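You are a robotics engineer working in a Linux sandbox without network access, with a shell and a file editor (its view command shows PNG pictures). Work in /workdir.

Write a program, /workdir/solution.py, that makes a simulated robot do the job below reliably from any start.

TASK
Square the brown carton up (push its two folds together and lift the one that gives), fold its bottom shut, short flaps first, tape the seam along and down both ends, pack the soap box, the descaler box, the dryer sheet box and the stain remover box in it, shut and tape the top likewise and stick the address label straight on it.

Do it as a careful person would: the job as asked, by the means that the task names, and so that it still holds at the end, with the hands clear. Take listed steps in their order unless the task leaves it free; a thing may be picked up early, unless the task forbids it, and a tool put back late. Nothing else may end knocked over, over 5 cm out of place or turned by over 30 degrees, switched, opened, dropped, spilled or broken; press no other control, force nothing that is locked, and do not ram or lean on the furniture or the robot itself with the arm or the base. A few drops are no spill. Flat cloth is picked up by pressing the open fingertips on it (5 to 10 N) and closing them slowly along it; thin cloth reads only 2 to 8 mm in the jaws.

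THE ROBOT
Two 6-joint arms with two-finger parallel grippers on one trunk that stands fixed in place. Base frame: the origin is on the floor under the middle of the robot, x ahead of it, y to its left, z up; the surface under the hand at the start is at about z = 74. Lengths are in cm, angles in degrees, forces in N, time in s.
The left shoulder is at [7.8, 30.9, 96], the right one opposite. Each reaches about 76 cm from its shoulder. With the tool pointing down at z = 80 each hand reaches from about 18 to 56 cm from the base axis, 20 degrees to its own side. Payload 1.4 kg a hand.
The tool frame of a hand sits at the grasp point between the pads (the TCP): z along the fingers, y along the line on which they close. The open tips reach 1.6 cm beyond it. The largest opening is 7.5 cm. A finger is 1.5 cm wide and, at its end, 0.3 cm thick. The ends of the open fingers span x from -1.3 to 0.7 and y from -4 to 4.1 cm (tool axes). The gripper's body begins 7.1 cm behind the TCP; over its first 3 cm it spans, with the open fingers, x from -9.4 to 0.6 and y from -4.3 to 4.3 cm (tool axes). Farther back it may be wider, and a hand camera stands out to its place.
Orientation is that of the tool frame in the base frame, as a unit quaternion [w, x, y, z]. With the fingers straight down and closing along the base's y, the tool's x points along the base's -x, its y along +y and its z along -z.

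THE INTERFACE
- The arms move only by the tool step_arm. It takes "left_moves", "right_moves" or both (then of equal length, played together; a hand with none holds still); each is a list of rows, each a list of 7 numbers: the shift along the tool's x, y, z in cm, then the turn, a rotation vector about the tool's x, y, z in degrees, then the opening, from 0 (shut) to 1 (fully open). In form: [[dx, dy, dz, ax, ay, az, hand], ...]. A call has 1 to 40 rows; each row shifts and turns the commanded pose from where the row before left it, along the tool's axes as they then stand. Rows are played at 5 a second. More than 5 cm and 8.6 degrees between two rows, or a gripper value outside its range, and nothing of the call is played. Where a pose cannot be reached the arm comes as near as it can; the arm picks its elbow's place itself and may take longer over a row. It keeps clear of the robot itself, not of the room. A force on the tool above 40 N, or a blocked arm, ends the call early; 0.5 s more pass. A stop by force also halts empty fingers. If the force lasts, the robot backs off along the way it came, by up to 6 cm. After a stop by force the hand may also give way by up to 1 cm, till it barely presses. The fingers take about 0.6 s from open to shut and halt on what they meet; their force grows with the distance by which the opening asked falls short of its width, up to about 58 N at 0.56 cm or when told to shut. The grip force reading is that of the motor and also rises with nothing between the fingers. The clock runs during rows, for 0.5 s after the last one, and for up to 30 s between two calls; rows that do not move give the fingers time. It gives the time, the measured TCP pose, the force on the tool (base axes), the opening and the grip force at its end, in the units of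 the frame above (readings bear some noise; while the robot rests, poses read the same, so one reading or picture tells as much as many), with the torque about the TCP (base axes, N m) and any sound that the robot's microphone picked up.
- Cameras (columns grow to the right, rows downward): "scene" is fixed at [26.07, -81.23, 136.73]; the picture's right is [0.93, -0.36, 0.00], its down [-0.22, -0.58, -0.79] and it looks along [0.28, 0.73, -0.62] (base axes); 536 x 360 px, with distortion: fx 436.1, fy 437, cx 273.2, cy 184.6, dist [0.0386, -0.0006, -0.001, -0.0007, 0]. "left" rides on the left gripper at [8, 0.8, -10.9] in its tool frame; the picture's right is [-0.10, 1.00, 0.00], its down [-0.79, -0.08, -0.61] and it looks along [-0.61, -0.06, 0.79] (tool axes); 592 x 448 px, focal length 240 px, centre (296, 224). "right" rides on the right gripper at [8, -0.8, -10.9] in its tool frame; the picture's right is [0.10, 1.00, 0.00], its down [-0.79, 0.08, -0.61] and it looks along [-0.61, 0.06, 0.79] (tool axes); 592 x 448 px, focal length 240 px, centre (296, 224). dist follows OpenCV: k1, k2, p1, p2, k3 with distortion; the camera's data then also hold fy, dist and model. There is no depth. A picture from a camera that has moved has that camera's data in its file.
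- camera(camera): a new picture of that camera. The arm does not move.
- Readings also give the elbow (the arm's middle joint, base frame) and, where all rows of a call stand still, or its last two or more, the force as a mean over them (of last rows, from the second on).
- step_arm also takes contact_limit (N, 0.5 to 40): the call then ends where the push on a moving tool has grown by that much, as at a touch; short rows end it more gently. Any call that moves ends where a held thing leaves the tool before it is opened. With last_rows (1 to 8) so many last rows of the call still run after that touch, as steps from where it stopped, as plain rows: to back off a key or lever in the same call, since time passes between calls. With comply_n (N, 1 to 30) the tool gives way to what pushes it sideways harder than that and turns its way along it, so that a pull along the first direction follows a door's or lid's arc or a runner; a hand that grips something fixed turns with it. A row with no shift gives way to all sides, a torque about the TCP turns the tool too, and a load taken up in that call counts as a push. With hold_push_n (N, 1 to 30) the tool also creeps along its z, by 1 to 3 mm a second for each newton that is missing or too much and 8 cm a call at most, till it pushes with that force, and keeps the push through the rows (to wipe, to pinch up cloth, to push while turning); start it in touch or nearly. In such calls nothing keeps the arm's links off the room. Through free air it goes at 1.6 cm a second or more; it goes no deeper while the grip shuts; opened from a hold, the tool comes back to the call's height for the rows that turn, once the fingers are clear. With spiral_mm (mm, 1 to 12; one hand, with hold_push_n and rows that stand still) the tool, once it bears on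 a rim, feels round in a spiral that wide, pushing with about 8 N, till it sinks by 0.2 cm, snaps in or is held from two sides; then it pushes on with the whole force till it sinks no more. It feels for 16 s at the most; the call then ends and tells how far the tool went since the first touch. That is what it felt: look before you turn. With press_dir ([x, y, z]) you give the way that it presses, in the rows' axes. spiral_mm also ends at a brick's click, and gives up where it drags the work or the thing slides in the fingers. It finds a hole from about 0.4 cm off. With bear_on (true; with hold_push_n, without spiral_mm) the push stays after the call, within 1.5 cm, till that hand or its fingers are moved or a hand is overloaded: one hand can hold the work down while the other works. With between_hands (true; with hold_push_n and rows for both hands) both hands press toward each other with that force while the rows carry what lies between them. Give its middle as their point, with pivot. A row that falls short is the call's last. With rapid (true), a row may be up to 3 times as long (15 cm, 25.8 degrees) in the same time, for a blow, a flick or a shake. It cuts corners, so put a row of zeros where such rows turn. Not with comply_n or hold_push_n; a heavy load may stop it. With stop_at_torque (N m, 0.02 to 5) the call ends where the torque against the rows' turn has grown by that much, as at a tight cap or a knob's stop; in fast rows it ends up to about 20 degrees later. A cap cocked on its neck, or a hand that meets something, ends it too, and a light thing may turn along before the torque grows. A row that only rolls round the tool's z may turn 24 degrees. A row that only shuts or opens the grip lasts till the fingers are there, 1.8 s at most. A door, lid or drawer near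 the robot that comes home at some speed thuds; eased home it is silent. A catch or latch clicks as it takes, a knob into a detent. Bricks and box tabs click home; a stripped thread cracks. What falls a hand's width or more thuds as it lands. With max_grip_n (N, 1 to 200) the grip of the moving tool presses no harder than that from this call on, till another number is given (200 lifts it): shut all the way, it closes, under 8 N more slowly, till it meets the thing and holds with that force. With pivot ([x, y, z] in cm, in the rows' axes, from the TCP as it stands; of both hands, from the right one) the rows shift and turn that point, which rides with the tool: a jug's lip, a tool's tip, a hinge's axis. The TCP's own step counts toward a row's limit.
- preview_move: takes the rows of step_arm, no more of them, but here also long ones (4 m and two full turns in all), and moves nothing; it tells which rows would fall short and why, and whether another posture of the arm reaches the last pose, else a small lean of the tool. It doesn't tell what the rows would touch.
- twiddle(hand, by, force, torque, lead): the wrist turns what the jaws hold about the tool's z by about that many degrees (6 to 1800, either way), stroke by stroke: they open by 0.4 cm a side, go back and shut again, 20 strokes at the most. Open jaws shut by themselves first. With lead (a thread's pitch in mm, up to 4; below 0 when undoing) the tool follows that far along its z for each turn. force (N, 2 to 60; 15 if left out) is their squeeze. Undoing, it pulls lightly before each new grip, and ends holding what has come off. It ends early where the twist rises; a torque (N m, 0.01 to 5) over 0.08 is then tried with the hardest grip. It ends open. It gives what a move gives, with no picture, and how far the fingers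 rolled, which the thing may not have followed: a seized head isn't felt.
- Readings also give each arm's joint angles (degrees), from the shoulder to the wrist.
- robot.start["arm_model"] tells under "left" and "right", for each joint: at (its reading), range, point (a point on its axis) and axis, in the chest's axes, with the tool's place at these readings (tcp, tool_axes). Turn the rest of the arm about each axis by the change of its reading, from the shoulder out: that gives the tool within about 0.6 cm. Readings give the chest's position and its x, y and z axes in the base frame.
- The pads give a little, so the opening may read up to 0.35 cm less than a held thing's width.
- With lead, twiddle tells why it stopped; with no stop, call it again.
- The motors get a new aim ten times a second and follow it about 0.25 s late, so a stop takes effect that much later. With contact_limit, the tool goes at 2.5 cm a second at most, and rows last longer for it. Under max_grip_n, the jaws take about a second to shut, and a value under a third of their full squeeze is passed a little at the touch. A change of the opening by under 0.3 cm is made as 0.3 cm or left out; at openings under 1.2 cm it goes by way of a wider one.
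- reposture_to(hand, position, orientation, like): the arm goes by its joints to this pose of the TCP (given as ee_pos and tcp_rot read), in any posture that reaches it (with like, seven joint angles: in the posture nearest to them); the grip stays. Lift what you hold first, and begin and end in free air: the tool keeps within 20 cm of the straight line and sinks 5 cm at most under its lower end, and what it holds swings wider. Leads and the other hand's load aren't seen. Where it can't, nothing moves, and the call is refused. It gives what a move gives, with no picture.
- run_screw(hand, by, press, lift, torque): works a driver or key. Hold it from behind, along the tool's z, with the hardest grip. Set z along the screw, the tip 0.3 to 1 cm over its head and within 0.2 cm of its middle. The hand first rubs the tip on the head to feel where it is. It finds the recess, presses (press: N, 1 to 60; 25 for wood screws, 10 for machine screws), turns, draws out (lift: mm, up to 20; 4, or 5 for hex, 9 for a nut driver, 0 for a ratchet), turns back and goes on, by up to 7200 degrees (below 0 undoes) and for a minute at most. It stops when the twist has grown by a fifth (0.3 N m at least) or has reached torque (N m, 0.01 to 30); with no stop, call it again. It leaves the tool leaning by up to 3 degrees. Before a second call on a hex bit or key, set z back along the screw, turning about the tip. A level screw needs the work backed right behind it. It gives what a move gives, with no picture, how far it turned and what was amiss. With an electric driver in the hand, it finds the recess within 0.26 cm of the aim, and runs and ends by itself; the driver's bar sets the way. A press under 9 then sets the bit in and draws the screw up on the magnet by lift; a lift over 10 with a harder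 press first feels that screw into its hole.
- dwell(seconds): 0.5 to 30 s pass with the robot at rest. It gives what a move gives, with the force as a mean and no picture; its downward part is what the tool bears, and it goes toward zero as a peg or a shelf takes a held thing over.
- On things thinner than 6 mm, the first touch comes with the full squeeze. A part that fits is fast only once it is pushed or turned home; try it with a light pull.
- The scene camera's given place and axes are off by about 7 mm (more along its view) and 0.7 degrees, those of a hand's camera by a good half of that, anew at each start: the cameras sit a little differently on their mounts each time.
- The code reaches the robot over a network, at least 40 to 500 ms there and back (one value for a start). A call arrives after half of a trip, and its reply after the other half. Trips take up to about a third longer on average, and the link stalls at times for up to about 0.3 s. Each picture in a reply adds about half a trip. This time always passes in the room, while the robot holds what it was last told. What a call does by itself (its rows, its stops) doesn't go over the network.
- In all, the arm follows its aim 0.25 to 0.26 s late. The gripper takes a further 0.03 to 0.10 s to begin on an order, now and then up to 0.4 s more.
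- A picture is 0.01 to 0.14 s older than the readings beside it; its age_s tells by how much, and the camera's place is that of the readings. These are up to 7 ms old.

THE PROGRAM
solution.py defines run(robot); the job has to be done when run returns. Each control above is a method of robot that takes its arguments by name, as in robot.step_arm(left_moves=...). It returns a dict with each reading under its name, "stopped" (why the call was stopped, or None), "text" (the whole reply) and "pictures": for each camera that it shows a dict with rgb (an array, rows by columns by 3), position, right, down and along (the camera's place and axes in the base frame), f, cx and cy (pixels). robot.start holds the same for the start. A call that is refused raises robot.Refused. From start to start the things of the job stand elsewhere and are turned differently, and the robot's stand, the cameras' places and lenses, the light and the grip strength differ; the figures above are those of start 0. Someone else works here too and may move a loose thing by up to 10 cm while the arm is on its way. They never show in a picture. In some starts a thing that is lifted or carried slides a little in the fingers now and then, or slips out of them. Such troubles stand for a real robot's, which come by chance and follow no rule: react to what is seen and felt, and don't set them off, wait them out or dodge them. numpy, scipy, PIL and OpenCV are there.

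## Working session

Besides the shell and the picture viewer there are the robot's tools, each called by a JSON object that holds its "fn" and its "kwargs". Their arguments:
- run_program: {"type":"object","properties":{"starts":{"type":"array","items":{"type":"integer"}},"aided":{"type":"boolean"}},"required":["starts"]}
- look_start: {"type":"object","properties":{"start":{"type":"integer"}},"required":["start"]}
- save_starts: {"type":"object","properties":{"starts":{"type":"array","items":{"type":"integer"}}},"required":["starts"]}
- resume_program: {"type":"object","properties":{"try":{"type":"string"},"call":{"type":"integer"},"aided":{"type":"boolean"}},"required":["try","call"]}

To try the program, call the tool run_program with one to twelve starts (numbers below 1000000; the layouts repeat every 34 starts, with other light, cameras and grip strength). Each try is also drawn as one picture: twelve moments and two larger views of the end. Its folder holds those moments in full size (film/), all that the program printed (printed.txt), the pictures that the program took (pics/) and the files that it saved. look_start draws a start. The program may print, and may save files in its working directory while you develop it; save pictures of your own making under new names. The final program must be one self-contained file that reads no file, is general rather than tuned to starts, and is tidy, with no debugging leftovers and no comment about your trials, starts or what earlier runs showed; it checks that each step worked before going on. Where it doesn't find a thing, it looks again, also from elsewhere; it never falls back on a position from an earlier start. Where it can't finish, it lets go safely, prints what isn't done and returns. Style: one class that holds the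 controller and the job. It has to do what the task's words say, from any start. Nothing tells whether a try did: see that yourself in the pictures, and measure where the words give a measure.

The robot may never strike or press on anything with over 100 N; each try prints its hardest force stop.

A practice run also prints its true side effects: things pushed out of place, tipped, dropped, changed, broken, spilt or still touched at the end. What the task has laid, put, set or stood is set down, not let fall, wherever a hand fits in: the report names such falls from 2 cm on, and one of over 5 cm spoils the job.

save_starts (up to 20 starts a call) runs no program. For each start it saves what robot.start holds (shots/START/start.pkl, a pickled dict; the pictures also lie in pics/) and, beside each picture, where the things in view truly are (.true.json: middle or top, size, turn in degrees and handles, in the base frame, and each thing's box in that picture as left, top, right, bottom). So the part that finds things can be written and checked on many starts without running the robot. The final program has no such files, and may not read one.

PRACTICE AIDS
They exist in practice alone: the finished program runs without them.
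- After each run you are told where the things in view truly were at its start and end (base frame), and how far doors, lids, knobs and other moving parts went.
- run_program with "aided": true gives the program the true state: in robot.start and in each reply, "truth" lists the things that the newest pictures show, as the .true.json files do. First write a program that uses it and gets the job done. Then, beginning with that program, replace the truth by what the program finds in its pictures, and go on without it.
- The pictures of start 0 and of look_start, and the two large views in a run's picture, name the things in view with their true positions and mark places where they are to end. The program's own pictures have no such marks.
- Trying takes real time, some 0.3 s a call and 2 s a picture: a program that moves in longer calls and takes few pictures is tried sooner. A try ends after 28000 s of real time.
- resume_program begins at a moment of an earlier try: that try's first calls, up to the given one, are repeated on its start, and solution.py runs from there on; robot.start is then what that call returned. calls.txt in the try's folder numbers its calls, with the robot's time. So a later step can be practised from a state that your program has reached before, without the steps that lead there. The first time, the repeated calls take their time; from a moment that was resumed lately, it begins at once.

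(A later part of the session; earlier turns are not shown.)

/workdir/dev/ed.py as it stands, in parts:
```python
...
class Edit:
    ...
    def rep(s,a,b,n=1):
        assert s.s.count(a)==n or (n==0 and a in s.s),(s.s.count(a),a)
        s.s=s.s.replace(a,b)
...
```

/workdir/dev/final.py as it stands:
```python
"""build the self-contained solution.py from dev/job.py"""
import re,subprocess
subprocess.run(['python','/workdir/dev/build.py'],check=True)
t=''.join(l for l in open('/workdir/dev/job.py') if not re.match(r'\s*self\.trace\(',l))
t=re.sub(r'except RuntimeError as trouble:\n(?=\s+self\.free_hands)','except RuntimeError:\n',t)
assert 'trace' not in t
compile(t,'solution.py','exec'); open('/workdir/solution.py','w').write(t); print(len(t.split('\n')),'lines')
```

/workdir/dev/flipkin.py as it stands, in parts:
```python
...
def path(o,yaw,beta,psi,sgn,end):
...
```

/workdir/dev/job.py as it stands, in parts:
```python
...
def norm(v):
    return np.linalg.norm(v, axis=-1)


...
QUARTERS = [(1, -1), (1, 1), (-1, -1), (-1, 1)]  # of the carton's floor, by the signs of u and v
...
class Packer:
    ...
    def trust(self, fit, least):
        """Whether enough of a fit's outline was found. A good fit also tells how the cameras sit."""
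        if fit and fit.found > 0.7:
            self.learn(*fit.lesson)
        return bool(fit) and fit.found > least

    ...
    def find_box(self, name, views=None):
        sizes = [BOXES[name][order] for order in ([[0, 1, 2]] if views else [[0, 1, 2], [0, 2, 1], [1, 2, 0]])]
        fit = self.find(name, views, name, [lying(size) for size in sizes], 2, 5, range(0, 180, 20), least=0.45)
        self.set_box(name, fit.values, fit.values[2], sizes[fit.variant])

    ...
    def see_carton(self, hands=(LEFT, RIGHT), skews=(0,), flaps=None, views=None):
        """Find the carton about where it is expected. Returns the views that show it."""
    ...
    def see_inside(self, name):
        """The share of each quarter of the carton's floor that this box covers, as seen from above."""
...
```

```bash
cd /workdir; sed -n 790,865p src/e_job.py; cat src/b_things.py; sed -n 1,60p src/c_control.py
```

```text
            lowest = CARD + HALF_HIGH + rim
            way = [(start, yaw, -25, 4), (start, yaw, -25, 7), (vec(*start[:2], TABLE + 15.5), yaw, -25, 7)]
            way += [(vec(*self.spot, TABLE + height), FOLD_YAW, 20, 7, push)
                    for height, push in ((15, 0), (15, 0), (12, 0), (lowest + 0.8, 0), (lowest, 2))]
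            self.carry(way)
            self.set_carton(vec(*self.spot, TABLE + lowest - rim), rot(Z, FOLD_YAW), upper=OPEN, lower=SHUT)
            self.see_how_it_lies()
            if self.upper == OPEN and self.axes[2, 2] > 0.5:
                if self.strayed(self.spot, FOLD_YAW, 5):
                    self.shift(self.spot, FOLD_YAW, 8)
                return
        raise RuntimeError('the carton did not turn over')

    # ------------------------------------------------------------------ the boxes

    def set_box(self, name, place, yaw, size=None):
        if size is not None:
            self.sizes[name] = size
        self.obstacles[name] = (vec(*place[:2], TABLE + self.sizes[name][2] / 2), rot(Z, yaw), self.sizes[name] / 2)

    def box_grips(self, packing):
        """Ways to take a box: (cost, (tip's place along the box, tilt, its heading, misalignment, lean across))."""
        if packing:
            return [(0, (-2.3, -23, turn, 0, 0)) for turn in (0, 180)]
        return [(0.03 * abs(tilt - 10) + 0.3 * abs(along) + 0.004 * skew**2 + 0.008 * lean**2, (along, tilt, turn, skew, lean))
                for along in (0.5, -1.5, 2) for tilt in (10, 25, 40, 53) for turn in (0, 180)
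                for skew in (0, 15, -15, 30, -30) for lean in (0, 12, -12, 24, -24)]

    def box_poses(self, name, centre, frame, grip):
        """Tip poses above and at a box, and the box's pose in the hand once the jaws have aligned it."""
        along, tilt, turn, skew, lean = grip
        _, width, height = self.sizes[name]
        held = frame @ rot(Z, turn + skew) @ rot(X, lean)
        axes = held @ down(0, tilt)
        rise = max(1.6, height - 2, 0.6 + 0.03 * tilt) + 0.02 * abs(lean)
        tip = centre + frame @ rot(Z, turn) @ X * along + Z * (rise - height / 2)
        opening = min(1, (width + 2.2 + 0.06 * (abs(skew) + abs(lean))) / 7.5)
        back = Z * 7 if tilt < 30 else Z * 5 - 4 * axes[:, 2]
        return [(tip + back, axes, opening), (tip, axes, opening)], (axes.T @ (centre - tip) * vec(1, 0, 1), axes.T @ held)

    def plan_grasp(self, hand, name, packing=False, pose=None, prefer=None):
        centre, frame = pose or self.obstacles[name][:2]
        options = self.box_grips(packing)
        chance = np.random.default_rng(self.misses[name]).random(len(options)) * 3 * (self.misses[name] > 1 and not packing)
        return self.rate(hand, [(cost + more - (grip == prefer), grip) for (cost, grip), more in zip(options, chance)],
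                         lambda grip: self.box_poses(name, centre, frame, grip)[0][::-1], ignore=(name, 'arm'), room=0.6)

    def take_box(self, hand, name, packing=False):
        """Grasp and lift a box. Returns its pose in the hand, or None if that did not work."""
        grip = None
        for look in range(4):
            grip = self.plan_grasp(hand, name, packing, prefer=grip)[1]
            if grip is None:
                return None
            (above, at), (offset, turn) = self.box_poses(name, *self.obstacles[name][:2], grip)
            if look and norm(self.tip(hand) - above[0]) < 5.5 and norm(turn_between(self.aim(hand)[1], above[1])) < 35:
                break
            self.travel(hand, *self.choose(hand, [(1, above), (0, (above[0] + 3 * Z, *above[1:]))], lambda pose: [pose], (name, 'arm')))
            self.see_box(hand, name)
        self.travel(hand, *above)
        if self.reach(hand, (at[0] + 0.45 * (above[0] - at[0]),), at, within=1.2):
            self.grip(hand, 0, max_grip_n=BOX_GRIP)
            self.move(**{hand: [(at[0] + 3 * Z, None), (above[0], None)]}, step=2)
        if abs(self.gap(hand) - self.sizes[name][1]) > 0.7:
            if self.command[hand][2] == 0 and self.gap(hand) > 2.8:
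                self.move(**{hand: (at[0], None)}, step=2)
            self.grip(hand, 1)
            self.move(**{hand: above[:2]}, step=2)
            self.misses[name] += 1
            self.find_box(name)
            return None
        del self.obstacles[name]
        self.source = ((at[0] + 0.2 * Z, at[1]), above)
        self.load[hand] = np.array([[*(TIP + offset + turn[:, 0] * side * 2), 3.2] for side in (-1, 1)])
        return offset, turn


# The carton: u along its long side, v along its short side, w along the tube.
HALF_LONG, HALF_SHORT, HALF_HIGH, FLAP, CARD = 10.65, 7.6, 5.05, 7.4, 0.35
CREASES = (10.5, 7.5)  # u and v of the upright creases, on the walls' inner faces
SHORT_HINGE, LID = 4.7, 0.6  # short flaps' hinges above the middle; shut flaps' top above those hinges
FLAT_SKEW = 88
OPEN, TENT, SHUT = (0, 0, 0, 0), (86, 86, 36, 44), (90, 90, 90, 90)  # flap angles: left, right, far, near
FOLD_YAW, TAPE_YAW = 90, 128
HOLD = 6.5  # u at which the left hand holds the long flaps shut

BOXES = {'soap box': vec(8.2, 5.0, 3.2), 'descaler box': vec(8.0, 4.8, 4.2),
         'dryer sheet box': vec(8.5, 5.2, 3.6), 'stain remover box': vec(7.5, 4.0, 3.6)}

# The tape gun, from a point on its handle: x towards the head, z up while it lies.
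ROLLER, ROLL, GUN_MASS_CENTRE = vec(23.5, -3.3, 0), vec(13.2, 2.55, 0), vec(12, 1, 0)
GUN_WEIGHT, GUN_HEIGHT, TAPE_WIDTH = 4.5, 2.9, 4.8
HANDLE, HUB = (vec(1.25, 0, 0), vec(7.2, 1.1, 1.4)), (2.45, 3.75)
GUN_PARTS = {'handle': HANDLE, 'roll': (ROLL, vec(5.2, 5.2, 2.9)), 'roller': (vec(21, -1.5, 0), vec(4, 3.2, 2.9))}
GUN_BALLS = vec((-5, 0, 0, 2), (-1, 0, 0, 2), (6, 0, 0, 2), (*ROLL, 5.8), (19, -1, 0, 3), (*ROLLER, 2.7))
# Grips on its handle: the first is the one for taping, the others serve to slide it about.
GUN_GRIPS = [(vec(5.5, 0, -2), down(0, 20, 180)), (vec(3.5, 0, -2), down(0, 35)), (vec(1.5, 0, -2), down(0, 8)),
             (vec(-1, 0, -1.6), down(0, 55)), (vec(3, 0, -2), down(180, 45))]
GUN_STEP = vec(3.5, 3.5, 20)

LABEL = vec(11.4, 7.6, 0.1)
LABEL_HEIGHT, LABEL_SIDE = 7.5, 2.9
FEEDER = (vec(2.6, 0, -3.75), vec(5.9, 6, 3.75))  # from the label's middle, x away from its free end


def working_gun(yaw, lean):
    """Axes of the gun standing on its roller, its handle leaning towards the heading yaw."""
    return rot(Z, yaw) @ rot(Y, lean) @ np.column_stack([-Z, -X, Y])



PARKED = {LEFT: (vec(25, 48, 98), down(35, 10)), RIGHT: (vec(22, -55, 99), down(-55, 15))}
BOX_GRIP, FLOOR = 25, 0.8
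QUARTERS = [(1, -1), (1, 1), (-1, -1), (-1, 1)]  # of the carton's floor, by the signs of u and v
GRID = vec(*[[(x, y, TABLE) for y in range(-72, 51)] for x in range(12, 91)])
FOOT = vec(*[(x, y, 0) for x in (-1, -0.5, 0, 0.5, 1) for y in (-1, 0, 1)])

class Lost(RuntimeError):
    """What a hand held has left it."""


class Packer:
    def __init__(self, robot):
        self.robot = robot
        self.reading = robot.start
        self.errors = SimpleNamespace(mean=np.zeros(30), spread=np.diag(ERRORS**2))
        self.command = {hand: (*self.read_pose(hand), 1.0) for hand in OTHER}
        self.load = {hand: EMPTY for hand in OTHER}  # balls round what a hand holds
        self.obstacles = {}
        self.skew = FLAT_SKEW
        self.heard = ''
        self.sizes = dict(BOXES)  # length, width and height as the boxes lie
        self.misses = dict.fromkeys(BOXES, 0)
        self.filled = dict.fromkeys(QUARTERS, 0)
        self.casts = {}
        self.gun_moved = False
        self.random = np.random.default_rng(0)
        for hand in OTHER:  # the offsets turn the tool much more than they shift it
            links = np.zeros((3, 30))
            links[:, OFFSETS[hand]] = jacobian(hand, inverse(hand, vec(40, MOUNT[hand][1] / 2, 86), down())[0])[3:]
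            self.learn(links, np.full(3, 0.5), ZERO)

    # ------------------------------------------------------------------ moving

    def learn(self, links, play, value, doubt=0):
        """Take in that links @ errors, but for some play, has this value."""
        mean, spread = self.errors.mean, self.errors.spread
        expected = links @ spread @ links.T + np.diag(play**2)
        gain = spread @ links.T @ np.linalg.inv(expected)
        self.errors = SimpleNamespace(mean=mean + gain @ (value - links @ mean),
                                      spread=spread + gain @ (doubt - expected) @ gain.T + 0.0003 * np.diag(ERRORS**2))

    def correct(self, hand, tcp, axes, sign=1):
        """The true pose that goes with a read one or, with sign -1, the other way round."""
        q = inverse(hand, tcp, axes)[0]
        (p0, p1), (r0, r1), _ = forward(hand, [q, q + sign * self.errors.mean[OFFSETS[hand]]])
        return tcp + p1 - p0, r1 @ r0.T @ axes

    def read_pose(self, hand, reading=None):
        reading = reading or self.reading
        w, x, y, z = reading[hand + '_tcp_rot']
        return vec(*reading[hand + '_ee_pos']), Rotation.from_quat([x, y, z, w]).as_matrix()

    def pose(self, hand):
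        return self.correct(hand, *self.read_pose(hand))

    def aim(self, hand, point=TIP):
        """Where the point is told to be, with the tool's axes and opening."""
        tcp, axes = self.correct(hand, *self.command[hand][:2])
        return tcp + axes @ point, axes, self.command[hand][2]

    def tip(self, hand, point=TIP):
        tcp, axes = self.pose(hand)
        return tcp + axes @ point

    def gap(self, hand):
```

```bash
cd /workdir; cat > tmp/e1.py <<'E'
import sys; sys.path.insert(0,'/workdir/dev')
from ed import Edit
with Edit('d_vision') as e:
    e.rep("""            if fit.doubt[:2].max() < 1 and self.trust(fit, least):
""","""            as_expected = norm(fit.values[:2] - values[:2]) < 1.5
            if fit.doubt[:2].max() < 1 and self.trust(fit, least - 0.07 * as_expected):
""")
with Edit('e_job') as e:
    e.rep("""        shares = self.see_inside(name)
        if placed:
            self.filled[end, side] += 1
        elif sum(shares) > 0.1:
            self.filled = {quarter: self.filled[quarter] + part for quarter, part in zip(QUARTERS, shares)}
        self.see_carton()
        if not placed and sum(shares) <= 0.1:
            self.find_box(name)
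""","""        shares = self.see_inside(name)
        self.see_carton()
        if placed:
            self.filled[end, side] += 1
            return
        if sum(shares) <= 0.1:
            try:
                return self.find_box(name)
            except RuntimeError:
                if sum(shares) < 0.01:
                    raise
        self.filled = {quarter: self.filled[quarter] + part / sum(shares) for quarter, part in zip(QUARTERS, shares)}
""")
with Edit('b_things') as e:
    e.rep("np.column_stack([-Z, -X, Y])\n\n\n\nPARKED","np.column_stack([-Z, -X, Y])\n\n\nPARKED")
E
python tmp/e1.py; python dev/final.py; grep -n "self\.\(whole\|drag\|source\)" solution.py | head -20; sed -n 267,560p src/e_job.py
```

```text
2116 lines
1623:            self.drag = free @ self.drag
1625:                aim = self.gun_aim(goal + self.drag, working_gun(heading(ahead), lean), push)
1631:                self.drag = np.clip(self.drag + 0.7 * error, -3, 3)
1650:            self.whole = False
1657:            if self.see_tape() and (self.whole or attempt > 2):
1672:        self.drag, self.heard = ZERO, ''
1693:        self.whole = 'snap' not in self.heard
1695:        self.drag = ZERO
1832:        self.source = ((at[0] + 0.2 * Z, at[1]), above)
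1925:                    self.set_down(hand, name, *self.source)
            side_fix += 0.5 * (side - d @ along)
            self.trace(f'fold t{target:.0f} a{found:.0f} r{found_radius:.1f} f{force:.1f}')
            stalls = stalls + 1 if found < angle + 3 else 0
            angle = max(found, 0)
            if found_radius < 3.6:
                return 0
            if stalls >= (5 if angle < end - 12 else 2):
                break
            if force > ease and angle > max(30, eased + 8):
                eased, force = angle, force - 2
                self.move(**{**ways, hand: aim(angle, 2 * inward)[1]}, step=2, wait=2)
        return angle

    def far_flap_grip(self, angle, u=7.3):
        """Where the left hand pinches the far flap, near its left end."""
        flap = self.axes @ rot(X, -angle)
        return self.at(0, -7.5, 0.35) + flap @ vec(u, -0.15, 4), flap @ down(180, 75)

    def pinches(self, hand):
        return 0.15 < self.gap(hand) < 0.6

    def far_flap_angle(self):
        normal = self.axes.T @ self.pose(LEFT)[1][:, 1]
        return wrap(-heading(normal[1:]), 180)

    def pinch_far_flap(self):
        """Take the far flap with the right hand and bring the carton to where its flaps are folded."""
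        for attempt in range(3):
            p, axes = self.at(-5, -7.5, 3.3), self.axes @ down(0, 33)
            self.travel(RIGHT, p - 7 * axes[:, 2], self.axes @ rot(X, -18) @ down(0, 33), 0.7)
            self.reach(RIGHT, (p, axes))
            self.grip(RIGHT, 0, max_grip_n=200)
            if self.pinches(RIGHT):
                break
            self.leave_far_flap()
            self.see_carton()
        else:
            raise RuntimeError('the far flap was missed')
        x, y, yaw = self.folding_spot
        self.set_carton(vec(x, y, self.centre[2]) + rot(Z, yaw) @ X * CREASES[1] * sin(self.skew), rot(Z, yaw))
        # The open tube hangs just clear of the table, so that it is free to square itself.
        p = self.at(-5, -7.5, 3.3 + 0.3 * (self.lower != SHUT))
        axes = self.axes @ down(0, 33)
        self.reach(RIGHT, (p, axes), step=1, free=X + Y)
        self.move(right=(p - 0.3 * self.axes[:, 1], axes), step=1, wait=1)
        self.see_carton([LEFT])

    def leave_far_flap(self):
        self.grip(RIGHT, 0.6)
        self.move(right=(self.tip(RIGHT) - 7 * self.pose(RIGHT)[1][:, 2], self.axes @ rot(X, -18) @ down(0, 33)))

    def crease_left_flap(self):
        """Pinch the left flap and roll it inwards, which also squares the open tube."""
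        skew, hinge = self.skew, self.at(CREASES[0], 0, 0)

        def grip(angle, back=0, tilt=None):
            flap = self.axes @ rot(Z, -skew * max(0, 1 - angle / 25)) @ rot(Y, -angle)
            axes = flap @ down(-90, tilt or outward)
            return hinge + flap @ vec(0.15, 6.5 - (tilt or outward) / 4, 4.7) - back * axes[:, 2], axes

        outward = self.choose(RIGHT, [(0.5 * (tilt - 28), tilt) for tilt in (28, 32, 36, 42)],
                            lambda tilt: [(*grip(self.upper[0], 5, tilt), 0.6)], ('carton', 'arm'))
        self.travel(RIGHT, *grip(self.upper[0], 5), 0.6)
        self.reach(RIGHT, grip(self.upper[0]))
        self.grip(RIGHT, 0, max_grip_n=200)
        if self.pinches(RIGHT):
            self.move(right=[pushing(RIGHT, *grip(angle), -2.5 * Z, -self.axes[:, 1] * min(2 * angle, 35))
                             for angle in np.linspace(self.upper[0], 53, 6)[1:]], step=1, turn=3, wait=4)
            self.move(right=grip(26))
            self.set_carton(skew=np.clip(skew, -4, 4), upper=(24, 0, 0, 0))
        self.grip(RIGHT, 0.4)
        self.move(right=grip(self.upper[0], 5.5))
        self.see_carton()

    def fold_left_flap(self):
        """Push the left flap over close to the far wall, which the right hand holds."""
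        lever, skew = 1.9, self.skew
        held, g = (*self.aim(RIGHT)[:2], ZERO), self.axes

        def tool(a):
            return g @ down(200, np.interp(a, (25, 70), (52, 33))), np.interp(a, (58, 90), (7.5 - lever, 3.2))

        self.travel(LEFT, self.at(17, lever - 6, 7), tool(0)[0], 0)
        self.move(left=pushing(LEFT, self.at(11.3, lever - 7.5, 5.9), tool(0)[0], -g[:, 0]), step=1.2, wait=1)
        self.set_carton(self.centre + g @ vec(-sin(skew), 1 - cos(skew), 0) * CREASES[1], skew=0)
        if self.fold(LEFT, self.at(HALF_LONG, 0, 0), -g[:, 0], tool, 125, lambda a: held) > 100:
            self.move(left=(None, None), wait=110)
            self.move(left=[(self.at(7, 1, 3), tool(0)[0]), (self.at(15, 0, 7), None)], right=held[:2])
            self.reach(RIGHT, (held[0] - 0.3 * Z * (self.lower != SHUT), held[1]), step=1)
            self.set_carton(upper=(66, 0, 0, 0))
            return True
        self.move(left=[(self.tip(LEFT) + 3 * g[:, 0] + Z, tool(0)[0]), (self.at(17, -3, 7), None)], right=held[:2])
        self.leave_far_flap()
        self.see_carton(skews=(0, -12, 12, 24))
        return False

    def fold_flaps(self):
        """Fold the short flaps, then crease the long ones over them."""
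        for attempt in range(3):
            if self.lower != SHUT or attempt:
                self.crease_left_flap()
            self.pinch_far_flap()
            if self.fold_left_flap():
                break
        else:
            raise RuntimeError('the left flap stuck')
        self.hand_over_far_flap()
        self.fold_right_flap()
        self.fold_far_flap()

    def hand_over_far_flap(self):
        """The left hand takes the far flap, which frees the right one for the right flap."""
        g, held = self.axes, self.tip(RIGHT)
        self.move(left=(*self.far_flap_grip(0, 15), 0.6))
        self.reach(LEFT, self.far_flap_grip(0, 12.5), self.far_flap_grip(0), step=2)
        self.move(left=(None, None, 0), right=(None, None, 0.5), wait=3, max_grip_n=200)
        self.move(right=[(held + g @ vec(-1, 0, 2.5), g @ down(-15, 30)), (held + g @ vec(-3, 0, 5.5), g @ down(-35, 35)),
                         (self.at(-15, -4, 9), g @ down(-35, 50), 0)])

    def hold_far_flap(self):
        """See to it that the left hand pinches the far flap."""
        for attempt in range(4):
            if self.pinches(LEFT):
                return
            self.grip(LEFT, 0.4)
            self.move(left=(self.tip(LEFT) - 7 * self.pose(LEFT)[1][:, 2], None))
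            self.see_carton()
            angle = self.upper[2]
            self.travel(LEFT, *self.far_flap_grip(angle, 15), 0.5)
            self.reach(LEFT, self.far_flap_grip(angle, 12.5), self.far_flap_grip(angle), step=2)
            self.grip(LEFT, 0, max_grip_n=200)
        raise RuntimeError('the far flap was missed')

    def fold_right_flap(self):
        def tool(a):
            return (self.axes @ down(np.interp(a, (40, 80), (-30, -8)), np.interp(a, (25, 70), (50, 36))),
                    np.interp(a, (40, 90), (-3, 0.6)))

        for attempt in range(4):
            self.hold_far_flap()
            outward = rot(self.axes[:, 0], 4 - 2 * (not attempt))  # the far flap leans out of the way, more at each attempt
            held = (self.tip(LEFT) + outward @ (4 * Z) - 4 * Z, outward @ self.aim(LEFT)[1], ZERO)
            self.travel(RIGHT, self.at(-15, -4, 9), self.axes @ down(-35, 50), 0)
            self.glance(LEFT, RIGHT)
            self.reach(RIGHT, (self.at(-11.8, -3, 5.9),))
            hinge = self.at(-HALF_LONG, -1.5, 0) + 1.5 * self.axes[:, 1]
            if self.fold(RIGHT, hinge, self.axes[:, 0], tool, 104, lambda a: held) > 88:
                return
            self.move(left=held[:2], right=[(self.tip(RIGHT) + self.axes @ vec(-3, 0, 4), tool(30)[0]), (self.at(-15, -4, 9), None)], step=2)
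        raise RuntimeError('the right flap stuck')

    def roll_far_flap(self, angle):
        return pushing(LEFT, *self.far_flap_grip(angle), -4 * Z, -42 * self.axes[:, 0])

    def fold_far_flap(self):
        """Tipped a little, the far flap keeps one short flap down while the other is pressed; then it goes over both."""
        tool, u, end = self.axes @ down(-8, 36), self.axes[:, 0], -1
        for attempt in range(5):
            for angle in ((30, 47) if attempt else (20,)):
                self.move(left=self.roll_far_flap(angle), step=1, turn=4, wait=1)
                self.trace(f'tipped {self.far_flap_angle():.0f}')
                if self.far_flap_angle() < angle - 8 or self.gap(LEFT) > 0.5:
                    self.move(left=self.roll_far_flap(20), step=1, turn=4)
                    break
            else:
                if attempt:
                    self.move(right=[(self.at(5 * end, 0.6, 3), tool), (self.at(0, 2, 9), self.axes @ down(-30, 40))], step=2)
                    self.set_carton(upper=(86, 86, 45, 0))
                    return
            self.move(right=[(self.at(5 * end, 0.6, 5.5), tool), (self.at(-5.5 * end, 0.6, 5.5), None)], step=2)
            end = -end
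            self.fold(RIGHT, self.at(HALF_LONG * end, 0, 0), -u * end, lambda a: (tool, -0.6 * end), 99,
                      lambda a: (*self.far_flap_grip(18), -36 * u), force=4, ease=20, angle=54)
        raise RuntimeError('the far flap stuck')

    def turn_for_taping(self):
        """Turn the carton by its far flap, so that each hand has its own side of the seam."""
        self.travel(RIGHT, vec(self.spot[0] - 6, self.spot[1] - 20, 99), down(20, 35), 1)
        start, yaw = self.centre, heading(self.axes[:, 0])
        goal = vec(*self.taping_spot, start[2])
        way = []
        for t in (0.25, 0.5, 0.75, 1):
            self.set_carton(start + (goal - start) * t, rot(Z, yaw + (TAPE_YAW - yaw) * t))
            way.append(pushing(LEFT, *self.far_flap_grip(45), ZERO, -25 * self.axes[:, 0]))
        self.move(left=way, step=1.5, turn=4, wait=2)
        self.see_carton([RIGHT])

    def fold_near_flap(self):
        """Push the near flap flat while the far one gives way to it, and keep it there."""
        def tool(a):
            return self.axes @ down(-58, np.interp(a, (30, 80), (50, 38))), 0

        def giving_way(a):
            angle = np.interp(a, (35, 65), (64, 42))
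            return (*self.far_flap_grip(angle), -self.axes[:, 0] * (angle - 35))

        for attempt in range(3):
            self.hold_far_flap()
            self.travel(RIGHT, self.at(-2.5, 11, 9), tool(0)[0], 0)
            self.move(left=self.roll_far_flap(64), step=1, turn=4)
            self.reach(RIGHT, (self.at(-1.5, 9, 6.5),))
            if self.fold(RIGHT, self.at(-1.5, 7.5, 0.35), -self.axes[:, 1], tool, 90, giving_way, force=4, ease=20) > 74:
                return
            self.move(right=[(self.tip(RIGHT) + self.axes @ vec(0, 3, 3), tool(0)[0]), (self.at(-2.5, 11, 9), None)], step=2)
            self.see_carton([RIGHT], flaps=[(60, 20)])
        raise RuntimeError('the near flap stuck')

    def shut_far_flap(self):
        """The left hand lets go of the far flap and takes over the holding of both long flaps."""
        self.move(left=self.far_flap_grip(37), step=1, turn=4)
        self.grip(LEFT, 0.3)
        self.move(left=[self.far_flap_grip(37, 13), (self.at(15, -3, 7), self.axes @ down(180, 55), 1)])
        self.press_long_flaps(-1.2)
        self.move(right=[(self.tip(RIGHT) + Z, self.pose(RIGHT)[1]), (self.at(-6, 6, 7), None)], step=2)
        self.set_carton(upper=SHUT)

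    def press_long_flaps(self, v):
        """Come down on the long flaps with the left hand's jaws across the seam, starting so far to the near side."""
        across, aside = self.axes @ down(180, 42), ZERO
        self.move(left=(self.at(8, v, 8.5), across, 1))
        self.reach(LEFT, (self.at(HOLD, v, 6.5),))
        for shift, height, opening, force in ((0.8, 4.4, 1, 1), (0.4, 3.4, 1, 4), (0, 2.2, 0.85, 8), (0, 0.9, 0.45, 16)):
            goal = self.at(HOLD, shift * v, height)
            self.move(left=(*pushing(LEFT, goal + aside, across, -force * (Z + 0.2 * self.axes[:, 0]), max_lag=11), opening), step=1, wait=1)
            aside = aside + 0.8 * self.axes[:, 1] * ((goal - self.tip(LEFT)) @ self.axes[:, 1])

    # ------------------------------------------------------------------ taping

    def set_gun(self, x, y, yaw):
        """Note where the gun's roll lies and the heading from its handle to its head."""
        self.gun = vec(x, y, yaw)
        for name, (middle, half) in GUN_PARTS.items():
            self.obstacles[name] = (*self.on_gun(middle), half)

    def on_gun(self, point, axes=np.eye(3), pose=None):
        """A point and axes of the lying gun, in the base frame."""
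        x, y, yaw = self.gun if pose is None else pose
        frame = rot(Z, yaw)
        return vec(x, y, TABLE + GUN_HEIGHT) + (point - ROLL) @ frame.T, frame @ axes

    def gun_trouble(self, grip, pose):
        """How awkward it is for the right hand to take the lying gun in this grip; inf where it cannot."""
        p, axes = self.on_gun(*GUN_GRIPS[grip], pose)
        q, margin = self.posture(RIGHT, p, axes)
        margin = min(margin, self.posture(RIGHT, p - 6 * axes[:, 2], axes)[1] + 4)
        gap = self.clearance(RIGHT, q, 1, (*GUN_PARTS, 'table', 'arm')) if margin > 4 else 0
        balls, others = self.on_gun(GUN_BALLS[:, :3], pose=pose)[0], [box for name, box in self.obstacles.items() if name not in GUN_PARTS]
        room, past_carton = ((box_distance(balls, *boxes) - GUN_BALLS[:, 3]).min() for boxes in (others, [self.obstacles['carton']]))
        if gap < 0.5 or (past_carton < 2 and pose is not self.gun):
            return np.inf
        nearness = 2 * max(0, 2.5 - room)**2 + 2 * max(0, 4.5 - past_carton)**2 + 2 * max(0, 3 - gap)**2
        return 0.02 * max(0, 18 - margin)**2 + nearness + 60 * (1 - self.table_round(pose, 6))

    def table_round(self, place, radius):
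        """The share of a circle round this place that lies on the table."""
        return sample(self.on_table, (place + radius * RING - GRID[0, 0])[:, 1::-1]).mean()

    def plan_gun_way(self, arrival):
        """The easiest way to move the lying gun, as a list of (grip, pose); arrival gives the cost of ending so."""
        turns = round(360 / GUN_STEP[2])
        x, y, yaw = map(round, (self.gun - self.gun_home) / GUN_STEP)
        first, troubles = (x, y, yaw % turns), {}
        queue = [(0, False, [(grip, *first)]) for grip in range(len(GUN_GRIPS))]

        def held(node):
            return node[0], self.gun if node[1:] == first else self.gun_home + GUN_STEP * node[1:]

        while queue:
            cost, arrived, way = heapq.heappop(queue)
            grip, x, y, yaw = node = way[-1]
            if arrived:
                return [held(node) for node in way]
            if node in troubles:
                continue
            trouble = troubles[node] = self.gun_trouble(*held(node))
            if trouble == np.inf:
                continue
            cost += trouble * (0.5 if len(way) > 1 and way[-2][0] == grip else 2)
            steps = [((i * i + j * j + k * k)**0.5 * (1.3 if grip else 1), (grip, x + i, y + j, (yaw + k) % turns))
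                     for i, j, k in product((-1, 0, 1), repeat=3)]
            for more, onward in steps + [(9 + trouble, (other, x, y, yaw)) for other in range(len(GUN_GRIPS))]:
                if onward not in troubles:
                    heapq.heappush(queue, (cost + more, False, way + [onward]))
            if (more := arrival(*held(node))) < np.inf:
                heapq.heappush(queue, (cost + more + trouble, True, way))
        raise RuntimeError('the tape gun is out of reach')

    def gun_aim(self, roller, gun_axes, force=ZERO, borne=1):
        """Aim for the roller of the held gun; the hand bears this share of its weight."""
        axes = gun_axes @ self.held_gun.T
        weight = Z * GUN_WEIGHT * borne
        return pushing(RIGHT, roller, axes, force + weight, np.cross(gun_axes @ (GUN_MASS_CENTRE - ROLLER), weight), self.roller)

    def over_table(self, rise, borne=1):
```

{"fn": "run_program", "kwargs": {"starts": [1000,1001,1004,1005,1008,1009], "aided": false}}

```text
start 1000: the program ran to its end; ended at 1171 s after 634 calls; force stops 0; side effects: none; picture: runs/089_start1000/film.png
truly, at the start (base frame, cm): brown carton middle [47.0, -15.1, 74.2], turned -74.0 degrees; soap box middle [44.5, 4.3, 75.6], turned 6.0 degrees; brown carton inside top [42.7, -16.3, 81.8], turned -74.0 degrees; descaler box middle [48.9, 23.3, 76.1], turned 90.0 degrees; dryer sheet box middle [45.1, 12.7, 75.8], turned -161.0 degrees; stain remover box middle [67.8, -8.4, 75.8], turned -22.0 degrees; address label middle [58.6, 21.6, 81.5], turned -76.0 degrees; pump housing middle [42.5, 46.0, 77.2], turned -90.0 degrees; brown carton left bottom flap middle [38.0, -14.5, 74.8], turned to 0.0 degrees (shut 90.0, open 0.0); brown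 carton front bottom flap middle [38.5, -17.5, 74.2], turned to 0.0 degrees (shut 90.0, open 0.0); brown carton left wall middle [46.2, -12.2, 74.8], turned to 2.0 degrees (shut 90.0, open 0.0); brown carton back bottom flap middle [42.5, -32.0, 75.1], turned to 0.0 degrees (shut 90.0, open 0.0); brown carton right bottom flap middle [43.7, -34.8, 74.4], turned to -0.0 degrees (shut 90.0, open 0.0); brown carton back wall middle [51.0, -29.6, 75.1], turned to 178.0 degrees (shut 90.0, open 0.0); pump gasket middle [49.9, 66.0, 81.3], turned -90.0 degrees; brown carton left top flap middle [54.4, -10.0, 74.8], turned to 0.0 degrees (shut 90.0, open 0.0)
truly, at the end (base frame, cm): brown carton middle [48.0, -15.9, 79.2], turned -48.0 degrees; address label middle [40.3, -23.4, 84.5], turned -139.0 degrees; pump housing middle [42.5, 46.0, 77.2], turned -90.0 degrees; brown carton back wall middle [36.2, -25.9, 79.2], turned to 88.3 degrees (shut 90.0, open 0.0); red tape gun middle [49.2, -52.2, 76.9], turned 12.0 degrees; scrap tray middle [54.4, 47.0, 75.2], turned -90.0 degrees; brown carton back top flap middle [39.0, -23.3, 84.3], turned to 90.2 degrees (shut 90.0, open 0.0); brown carton right top flap middle [46.7, -25.9, 83.9], turned to 89.9 degrees (shut 90.0, open 0.0); brown carton right wall middle [49.2, -28.9, 79.2], turned to 91.7 degrees (shut 90.0, open 0.0); brown carton left top flap middle [37.4, -15.9, 83.9], turned to 89.9 degrees (shut 90.0, open 0.0)
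truly, parts that move: brown carton left bottom flap turns from 90 (shut) to 0 (open) degrees: 0 at the start, 0 to 134.3 on the way, 89.7 at the end; brown carton front bottom flap turns from 90 (shut) to 0 (open) degrees: 0 at the start, -1.3 to 90.3 on the way, 90 at the end; brown carton left wall turns from 90 (shut) to 0 (open) degrees: 2 at the start, 2 to 135 on the way, 91.7 at the end; brown carton back bottom flap turns from 90 (shut) to 0 (open) degrees: 0 at the start, -1.8 to 90.3 on the way, 90 at the end; brown carton right bottom flap turns from 90 (shut) to 0 (open) degrees: -0 at the start, -1.4 to 116.9 on the way, 89.7 at the end; brown carton back wall turns from 90 (shut) to 0 (open) degrees: 178 at the start, 45 to 178 on the way, 88.3 at the end; brown carton left top flap turns from 90 (shut) to 0 (open) degrees: 0 at the start, -1.5 to 120.8 on the way, 89.9 at the end; brown carton right wall turns from 90 (shut) to 0 (open) degrees: 2 at the start, 2 to 135 on the way, 91.7 at the end
The carton is packed, taped and labelled.

start 1001: the program ran to its end; ended at 831 s after 466 calls; force stops 0; side effects: none; picture: runs/089_start1001/film.png
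truly, at the start (base frame, cm): brown carton middle [40.0, -17.0, 74.2], turned -68.0 degrees; soap box middle [28.0, 8.0, 75.6], turned 99.0 degrees; brown carton inside top [35.9, -18.7, 81.8], turned -68.0 degrees; descaler box middle [39.0, 13.5, 76.1], turned 116.0 degrees; dryer sheet box middle [37.0, 0.8, 75.8], turned -86.0 degrees; stain remover box middle [54.5, -1.3, 75.8], turned 100.0 degrees; address label middle [52.6, 11.5, 81.5], turned -64.0 degrees; brown carton front bottom flap middle [31.8, -20.4, 74.2], turned to 0.0 degrees (shut 90.0, open 0.0); brown carton left bottom flap middle [31.0, -17.4, 74.8], turned to 0.0 degrees (shut 90.0, open 0.0); brown carton back bottom flap middle [37.5, -34.2, 75.1], turned to 0.0 degrees (shut 90.0, open 0.0); brown carton left wall middle [38.8, -14.2, 74.8], turned to 2.0 degrees (shut 90.0, open 0.0); brown carton right bottom flap middle [39.0, -36.9, 74.4], turned to -0.0 degrees (shut 90.0, open 0.0); brown carton back wall middle [45.7, -30.8, 75.1], turned to 178.0 degrees (shut 90.0, open 0.0); brown carton left top flap middle [46.7, -10.9, 74.8], turned to 0.0 degrees (shut 90.0, open 0.0); brown carton front top flap middle [48.2, -13.6, 74.2], turned to 0.0 degrees (shut 90.0, open 0.0); label feeder middle [54.9, 12.6, 77.7], turned -64.0 degrees
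truly, at the end (base frame, cm): brown carton middle [38.3, -23.7, 86.6], turned -44.0 degrees; soap box middle [28.7, 5.5, 75.6], turned 108.0 degrees; descaler box middle [39.0, 13.5, 76.1], turned 116.0 degrees; dryer sheet box middle [27.5, 19.2, 75.8], turned -59.0 degrees; stain remover box middle [48.0, 25.7, 75.8], turned 119.0 degrees; address label middle [52.6, 11.5, 81.5], turned -64.0 degrees; brown carton front bottom flap middle [40.4, -21.6, 94.0], turned to 53.1 degrees (shut 90.0, open 0.0); brown carton right bottom flap middle [48.9, -23.2, 91.4], turned to 88.8 degrees (shut 90.0, open 0.0); brown carton left bottom flap middle [38.9, -13.8, 91.4], turned to 88.8 degrees (shut 90.0, open 0.0); brown carton back bottom flap middle [47.4, -15.4, 94.0], turned to 53.0 degrees (shut 90.0, open 0.0); brown carton left wall middle [36.3, -11.0, 86.6], turned to 87.4 degrees (shut 90.0, open 0.0); brown carton right wall middle [51.5, -26.0, 86.6], turned to 87.4 degrees (shut 90.0, open 0.0); brown carton back wall middle [49.5, -13.2, 86.6], turned to 92.6 degrees (shut 90.0, open 0.0); brown carton front top flap middle [38.3, -23.7, 77.8], turned to 0.2 degrees (shut 90.0, open 0.0); brown carton right top flap middle [51.5, -26.0, 78.2], turned to -0.0 degrees (shut 90.0, open 0.0); brown carton left top flap middle [36.3, -11.0, 78.2], turned to 1.1 degrees (shut 90.0, open 0.0)
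truly, parts that move: brown carton front bottom flap turns from 90 (shut) to 0 (open) degrees: 0 at the start, -8.3 to 90.3 on the way, 53.1 at the end; brown carton left bottom flap turns from 90 (shut) to 0 (open) degrees: 0 at the start, -1.8 to 122.1 on the way, 88.8 at the end; brown carton back bottom flap turns from 90 (shut) to 0 (open) degrees: 0 at the start, -2.2 to 90.3 on the way, 53 at the end; brown carton left wall turns from 90 (shut) to 0 (open) degrees: 2 at the start, 2 to 125.6 on the way, 87.4 at the end; brown carton right bottom flap turns from 90 (shut) to 0 (open) degrees: -0 at the start, -0.9 to 114.6 on the way, 88.8 at the end; brown carton back wall turns from 90 (shut) to 0 (open) degrees: 178 at the start, 54.4 to 178 on the way, 92.6 at the end; brown carton left top flap turns from 90 (shut) to 0 (open) degrees: 0 at the start, 0 to 4.6 on the way, 1.1 at the end; brown carton front top flap turns from 90 (shut) to 0 (open) degrees: 0 at the start, -8.1 to 3.4 on the way, 0.2 at the end
Stopped because the tape does not cover the seam and both ends. Not done: tape its bottom, pack the boxes, fold its top shut, tape its top, stick the label on, put the tape gun back.

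start 1004: the program ran to its end; ended at 1111 s after 597 calls; force stops 0; side effects: none; picture: runs/089_start1004/film.png
truly, at the start (base frame, cm): brown carton middle [42.3, -4.7, 74.2], turned -80.0 degrees; soap box middle [47.8, 17.3, 75.6], turned 61.0 degrees; brown carton inside top [37.9, -5.5, 81.8], turned -80.0 degrees; descaler box middle [39.7, 28.0, 76.1], turned -88.0 degrees; dryer sheet box middle [64.6, 5.1, 75.8], turned -11.0 degrees; stain remover box middle [66.8, -7.3, 75.8], turned -59.0 degrees; address label middle [61.8, 23.3, 81.5], turned -114.0 degrees; brown carton front bottom flap middle [33.6, -6.3, 74.2], turned to 0.0 degrees (shut 90.0, open 0.0); brown carton back bottom flap middle [36.2, -21.0, 75.1], turned to 0.0 degrees (shut 90.0, open 0.0); brown carton left bottom flap middle [33.4, -3.2, 74.8], turned to 0.0 degrees (shut 90.0, open 0.0); brown carton right bottom flap middle [37.1, -23.9, 74.4], turned to -0.0 degrees (shut 90.0, open 0.0); brown carton back wall middle [45.0, -19.4, 75.1], turned to 178.0 degrees (shut 90.0, open 0.0); brown carton left wall middle [41.8, -1.7, 74.8], turned to 2.0 degrees (shut 90.0, open 0.0); brown carton right wall middle [45.5, -22.4, 74.4], turned to 2.0 degrees (shut 90.0, open 0.0); brown carton left top flap middle [50.1, -0.2, 74.8], turned to 0.0 degrees (shut 90.0, open 0.0); brown carton front top flap middle [51.0, -3.1, 74.2], turned to 0.0 degrees (shut 90.0, open 0.0)
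truly, at the end (base frame, cm): brown carton middle [48.4, -14.5, 79.2], turned -51.0 degrees; address label middle [40.3, -21.1, 84.5], turned -141.0 degrees; pump housing middle [42.5, 51.0, 77.2], turned -90.0 degrees; pump gasket middle [49.9, 71.0, 81.3], turned -90.0 degrees; scrap tray middle [54.4, 52.0, 75.2], turned -90.0 degrees; brown carton back wall middle [36.4, -24.0, 79.2], turned to 89.8 degrees (shut 90.0, open 0.0); brown carton back top flap middle [39.3, -21.6, 84.3], turned to 90.2 degrees (shut 90.0, open 0.0); brown carton right top flap middle [46.7, -24.6, 83.9], turned to 89.9 degrees (shut 90.0, open 0.0); brown carton right wall middle [49.0, -27.6, 79.2], turned to 90.2 degrees (shut 90.0, open 0.0)
truly, parts that move: brown carton front bottom flap turns from 90 (shut) to 0 (open) degrees: 0 at the start, -1.1 to 90.3 on the way, 90.1 at the end; brown carton back bottom flap turns from 90 (shut) to 0 (open) degrees: 0 at the start, -2.5 to 90.3 on the way, 90 at the end; brown carton left bottom flap turns from 90 (shut) to 0 (open) degrees: 0 at the start, 0 to 130.1 on the way, 89.7 at the end; brown carton right bottom flap turns from 90 (shut) to 0 (open) degrees: -0 at the start, -0 to 116 on the way, 89.8 at the end; brown carton back wall turns from 90 (shut) to 0 (open) degrees: 178 at the start, 45 to 178 on the way, 89.8 at the end; brown carton left wall turns from 90 (shut) to 0 (open) degrees: 2 at the start, 2 to 135 on the way, 90.2 at the end; brown carton right wall turns from 90 (shut) to 0 (open) degrees: 2 at the start, 2 to 135 on the way, 90.2 at the end; brown carton left top flap turns from 90 (shut) to 0 (open) degrees: 0 at the start, -0.3 to 130 on the way, 89.9 at the end
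The carton is packed, taped and labelled.

start 1005: the program ran to its end; ended at 1109 s after 591 calls; force stops 0; side effects: none; picture: runs/089_start1005/film.png
truly, at the start (base frame, cm): brown carton middle [52.4, -16.5, 74.2], turned -90.0 degrees; soap box middle [41.3, 1.0, 75.6], turned 145.0 degrees; brown carton inside top [47.9, -16.5, 81.8], turned -90.0 degrees; descaler box middle [46.7, 18.7, 76.1], turned -14.0 degrees; dryer sheet box middle [51.3, 6.1, 75.8], turned -77.0 degrees; stain remover box middle [71.2, -18.5, 75.8], turned -30.0 degrees; address label middle [66.9, 10.5, 81.5], turned -90.0 degrees; brown carton left bottom flap middle [43.9, -13.5, 74.8], turned to 0.0 degrees (shut 90.0, open 0.0); brown carton front bottom flap middle [43.5, -16.5, 74.2], turned to 0.0 degrees (shut 90.0, open 0.0); brown carton back bottom flap middle [43.5, -31.5, 75.1], turned to 0.0 degrees (shut 90.0, open 0.0); brown carton left wall middle [52.4, -13.5, 74.8], turned to 2.0 degrees (shut 90.0, open 0.0); pump housing middle [47.5, 41.0, 77.2], turned -90.0 degrees; brown carton back wall middle [52.4, -31.5, 75.1], turned to 178.0 degrees (shut 90.0, open 0.0); brown carton left top flap middle [60.9, -13.5, 74.8], turned to 0.0 degrees (shut 90.0, open 0.0); brown carton front top flap middle [61.3, -16.5, 74.2], turned to 0.0 degrees (shut 90.0, open 0.0); brown carton back top flap middle [61.3, -31.5, 75.1], turned to 0.0 degrees (shut 90.0, open 0.0)
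truly, at the end (base frame, cm): brown carton middle [47.9, -16.0, 79.2], turned -59.0 degrees; address label middle [39.0, -21.8, 84.5], turned -150.0 degrees; brown carton back wall middle [34.7, -24.0, 79.2], turned to 90.0 degrees (shut 90.0, open 0.0); brown carton back top flap middle [38.0, -22.0, 84.3], turned to 90.2 degrees (shut 90.0, open 0.0); brown carton right wall middle [46.9, -29.1, 79.2], turned to 90.0 degrees (shut 90.0, open 0.0); scrap tray middle [59.4, 42.0, 75.2], turned -90.0 degrees; red tape gun middle [56.9, -55.6, 76.9], turned 9.0 degrees
truly, parts that move: brown carton left bottom flap turns from 90 (shut) to 0 (open) degrees: 0 at the start, -0.1 to 126.3 on the way, 89.8 at the end; brown carton front bottom flap turns from 90 (shut) to 0 (open) degrees: 0 at the start, -1.4 to 90.3 on the way, 90 at the end; brown carton back bottom flap turns from 90 (shut) to 0 (open) degrees: 0 at the start, -1.6 to 90.3 on the way, 90 at the end; brown carton left wall turns from 90 (shut) to 0 (open) degrees: 2 at the start, 2 to 135 on the way, 90 at the end; brown carton back wall turns from 90 (shut) to 0 (open) degrees: 178 at the start, 45 to 178 on the way, 90 at the end; brown carton left top flap turns from 90 (shut) to 0 (open) degrees: 0 at the start, -0.3 to 130 on the way, 89.9 at the end; brown carton front top flap turns from 90 (shut) to 0 (open) degrees: 0 at the start, -1.4 to 90 on the way, 90 at the end; brown carton back top flap turns from 90 (shut) to 0 (open) degrees: 0 at the start, -3.7 to 90.3 on the way, 90.2 at the end
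The carton is packed, taped and labelled.

start 1008: the program ran to its end; ended at 1145 s after 587 calls; force stops 0; side effects: none; picture: runs/089_start1008/film.png
truly, at the start (base frame, cm): soap box middle [40.0, 23.3, 75.6], turned -100.0 degrees; brown carton inside top [45.4, -14.8, 81.8], turned -87.0 degrees; descaler box middle [56.0, 4.8, 76.1], turned 112.0 degrees; dryer sheet box middle [42.9, 5.3, 75.8], turned 142.0 degrees; stain remover box middle [68.8, -19.2, 75.8], turned -118.0 degrees; address label middle [72.8, 7.4, 81.5], turned -65.0 degrees; brown carton left bottom flap middle [41.2, -12.0, 74.8], turned to 0.0 degrees (shut 90.0, open 0.0); brown carton front bottom flap middle [41.0, -15.0, 74.2], turned to 0.0 degrees (shut 90.0, open 0.0); brown carton back bottom flap middle [41.6, -30.0, 75.1], turned to 0.0 degrees (shut 90.0, open 0.0); brown carton left wall middle [49.7, -11.6, 74.8], turned to 2.0 degrees (shut 90.0, open 0.0); brown carton right bottom flap middle [42.2, -33.0, 74.4], turned to -0.0 degrees (shut 90.0, open 0.0); brown carton back wall middle [50.5, -29.6, 75.1], turned to 178.0 degrees (shut 90.0, open 0.0); brown carton right wall middle [50.7, -32.6, 74.4], turned to 2.0 degrees (shut 90.0, open 0.0); brown carton left top flap middle [58.2, -11.2, 74.8], turned to 0.0 degrees (shut 90.0, open 0.0); brown carton front top flap middle [58.7, -14.2, 74.2], turned to 0.0 degrees (shut 90.0, open 0.0); brown carton back top flap middle [59.4, -29.2, 75.1], turned to 0.0 degrees (shut 90.0, open 0.0)
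truly, at the end (base frame, cm): brown carton middle [49.2, -14.7, 79.2], turned -51.0 degrees; address label middle [41.3, -21.4, 84.5], turned -142.0 degrees; pump housing middle [47.5, 41.0, 77.2], turned -90.0 degrees; pump gasket middle [54.9, 61.0, 81.3], turned -90.0 degrees; brown carton back wall middle [37.1, -24.3, 79.2], turned to 89.3 degrees (shut 90.0, open 0.0); brown carton back top flap middle [40.1, -21.9, 84.3], turned to 90.2 degrees (shut 90.0, open 0.0); scrap tray middle [59.4, 42.0, 75.2], turned -90.0 degrees; brown carton right top flap middle [47.5, -24.8, 83.9], turned to 89.9 degrees (shut 90.0, open 0.0); brown carton right wall middle [49.9, -27.8, 79.2], turned to 90.7 degrees (shut 90.0, open 0.0)
truly, parts that move: brown carton left bottom flap turns from 90 (shut) to 0 (open) degrees: 0 at the start, 0 to 124.5 on the way, 89.7 at the end; brown carton front bottom flap turns from 90 (shut) to 0 (open) degrees: 0 at the start, -0.6 to 90.3 on the way, 90.1 at the end; brown carton back bottom flap turns from 90 (shut) to 0 (open) degrees: 0 at the start, -2.4 to 90.3 on the way, 90.1 at the end; brown carton left wall turns from 90 (shut) to 0 (open) degrees: 2 at the start, 2 to 135 on the way, 90.7 at the end; brown carton right bottom flap turns from 90 (shut) to 0 (open) degrees: -0 at the start, -0 to 119.1 on the way, 89.8 at the end; brown carton back wall turns from 90 (shut) to 0 (open) degrees: 178 at the start, 45 to 178 on the way, 89.3 at the end; brown carton right wall turns from 90 (shut) to 0 (open) degrees: 2 at the start, 2 to 135 on the way, 90.7 at the end; brown carton left top flap turns from 90 (shut) to 0 (open) degrees: 0 at the start, -1.5 to 124.3 on the way, 89.9 at the end
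The carton is packed, taped and labelled.

start 1009: the program ran to its end; ended at 1223 s after 622 calls; force stops 0; side effects: none; picture: runs/089_start1009/film.png
truly, at the start (base frame, cm): brown carton middle [37.4, -21.5, 74.2], turned -90.0 degrees; soap box middle [31.3, -5.0, 75.6], turned 165.0 degrees; brown carton inside top [32.9, -21.5, 81.8], turned -90.0 degrees; descaler box middle [31.8, 10.8, 76.1], turned 104.0 degrees; dryer sheet box middle [42.6, -5.5, 75.8], turned 162.0 degrees; stain remover box middle [55.6, -12.2, 75.8], turned 167.0 degrees; address label middle [51.9, 5.5, 81.5], turned -90.0 degrees; brown carton back bottom flap middle [28.5, -36.5, 75.1], turned to 0.0 degrees (shut 90.0, open 0.0); brown carton back wall middle [37.4, -36.5, 75.1], turned to 178.0 degrees (shut 90.0, open 0.0); brown carton front bottom flap middle [28.5, -21.5, 74.2], turned to 0.0 degrees (shut 90.0, open 0.0); brown carton right bottom flap middle [28.9, -39.5, 74.4], turned to -0.0 degrees (shut 90.0, open 0.0); brown carton left bottom flap middle [28.9, -18.5, 74.8], turned to 0.0 degrees (shut 90.0, open 0.0); brown carton right wall middle [37.4, -39.5, 74.4], turned to 2.0 degrees (shut 90.0, open 0.0); brown carton left wall middle [37.4, -18.5, 74.8], turned to 2.0 degrees (shut 90.0, open 0.0); brown carton back top flap middle [46.3, -36.5, 75.1], turned to 0.0 degrees (shut 90.0, open 0.0); brown carton front top flap middle [46.3, -21.5, 74.2], turned to 0.0 degrees (shut 90.0, open 0.0)
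truly, at the end (base frame, cm): brown carton middle [47.3, -15.6, 79.2], turned -54.0 degrees; address label middle [38.5, -21.4, 84.5], turned -145.0 degrees; pump housing middle [32.5, 36.0, 77.2], turned -90.0 degrees; scrap tray middle [44.4, 37.0, 75.2], turned -90.0 degrees; red tape gun middle [42.9, -60.7, 76.9], turned 10.0 degrees; brown carton back wall middle [34.7, -24.5, 79.2], turned to 89.7 degrees (shut 90.0, open 0.0); brown carton back top flap middle [37.8, -22.2, 84.3], turned to 90.2 degrees (shut 90.0, open 0.0); brown carton right wall middle [47.2, -28.7, 79.2], turned to 90.3 degrees (shut 90.0, open 0.0)
truly, parts that move: brown carton back bottom flap turns from 90 (shut) to 0 (open) degrees: 0 at the start, -2.4 to 90.3 on the way, 90 at the end; brown carton back wall turns from 90 (shut) to 0 (open) degrees: 178 at the start, 45 to 178 on the way, 89.7 at the end; brown carton front bottom flap turns from 90 (shut) to 0 (open) degrees: 0 at the start, -1.5 to 90.3 on the way, 90.1 at the end; brown carton right bottom flap turns from 90 (shut) to 0 (open) degrees: -0 at the start, -0 to 115.7 on the way, 89.8 at the end; brown carton left bottom flap turns from 90 (shut) to 0 (open) degrees: 0 at the start, 0 to 125.5 on the way, 89.8 at the end; brown carton right wall turns from 90 (shut) to 0 (open) degrees: 2 at the start, 2 to 135 on the way, 90.3 at the end; brown carton left wall turns from 90 (shut) to 0 (open) degrees: 2 at the start, 2 to 135 on the way, 90.3 at the end; brown carton back top flap turns from 90 (shut) to 0 (open) degrees: 0 at the start, -3.3 to 90.3 on the way, 90.2 at the end
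The carton is packed, taped and labelled.
```

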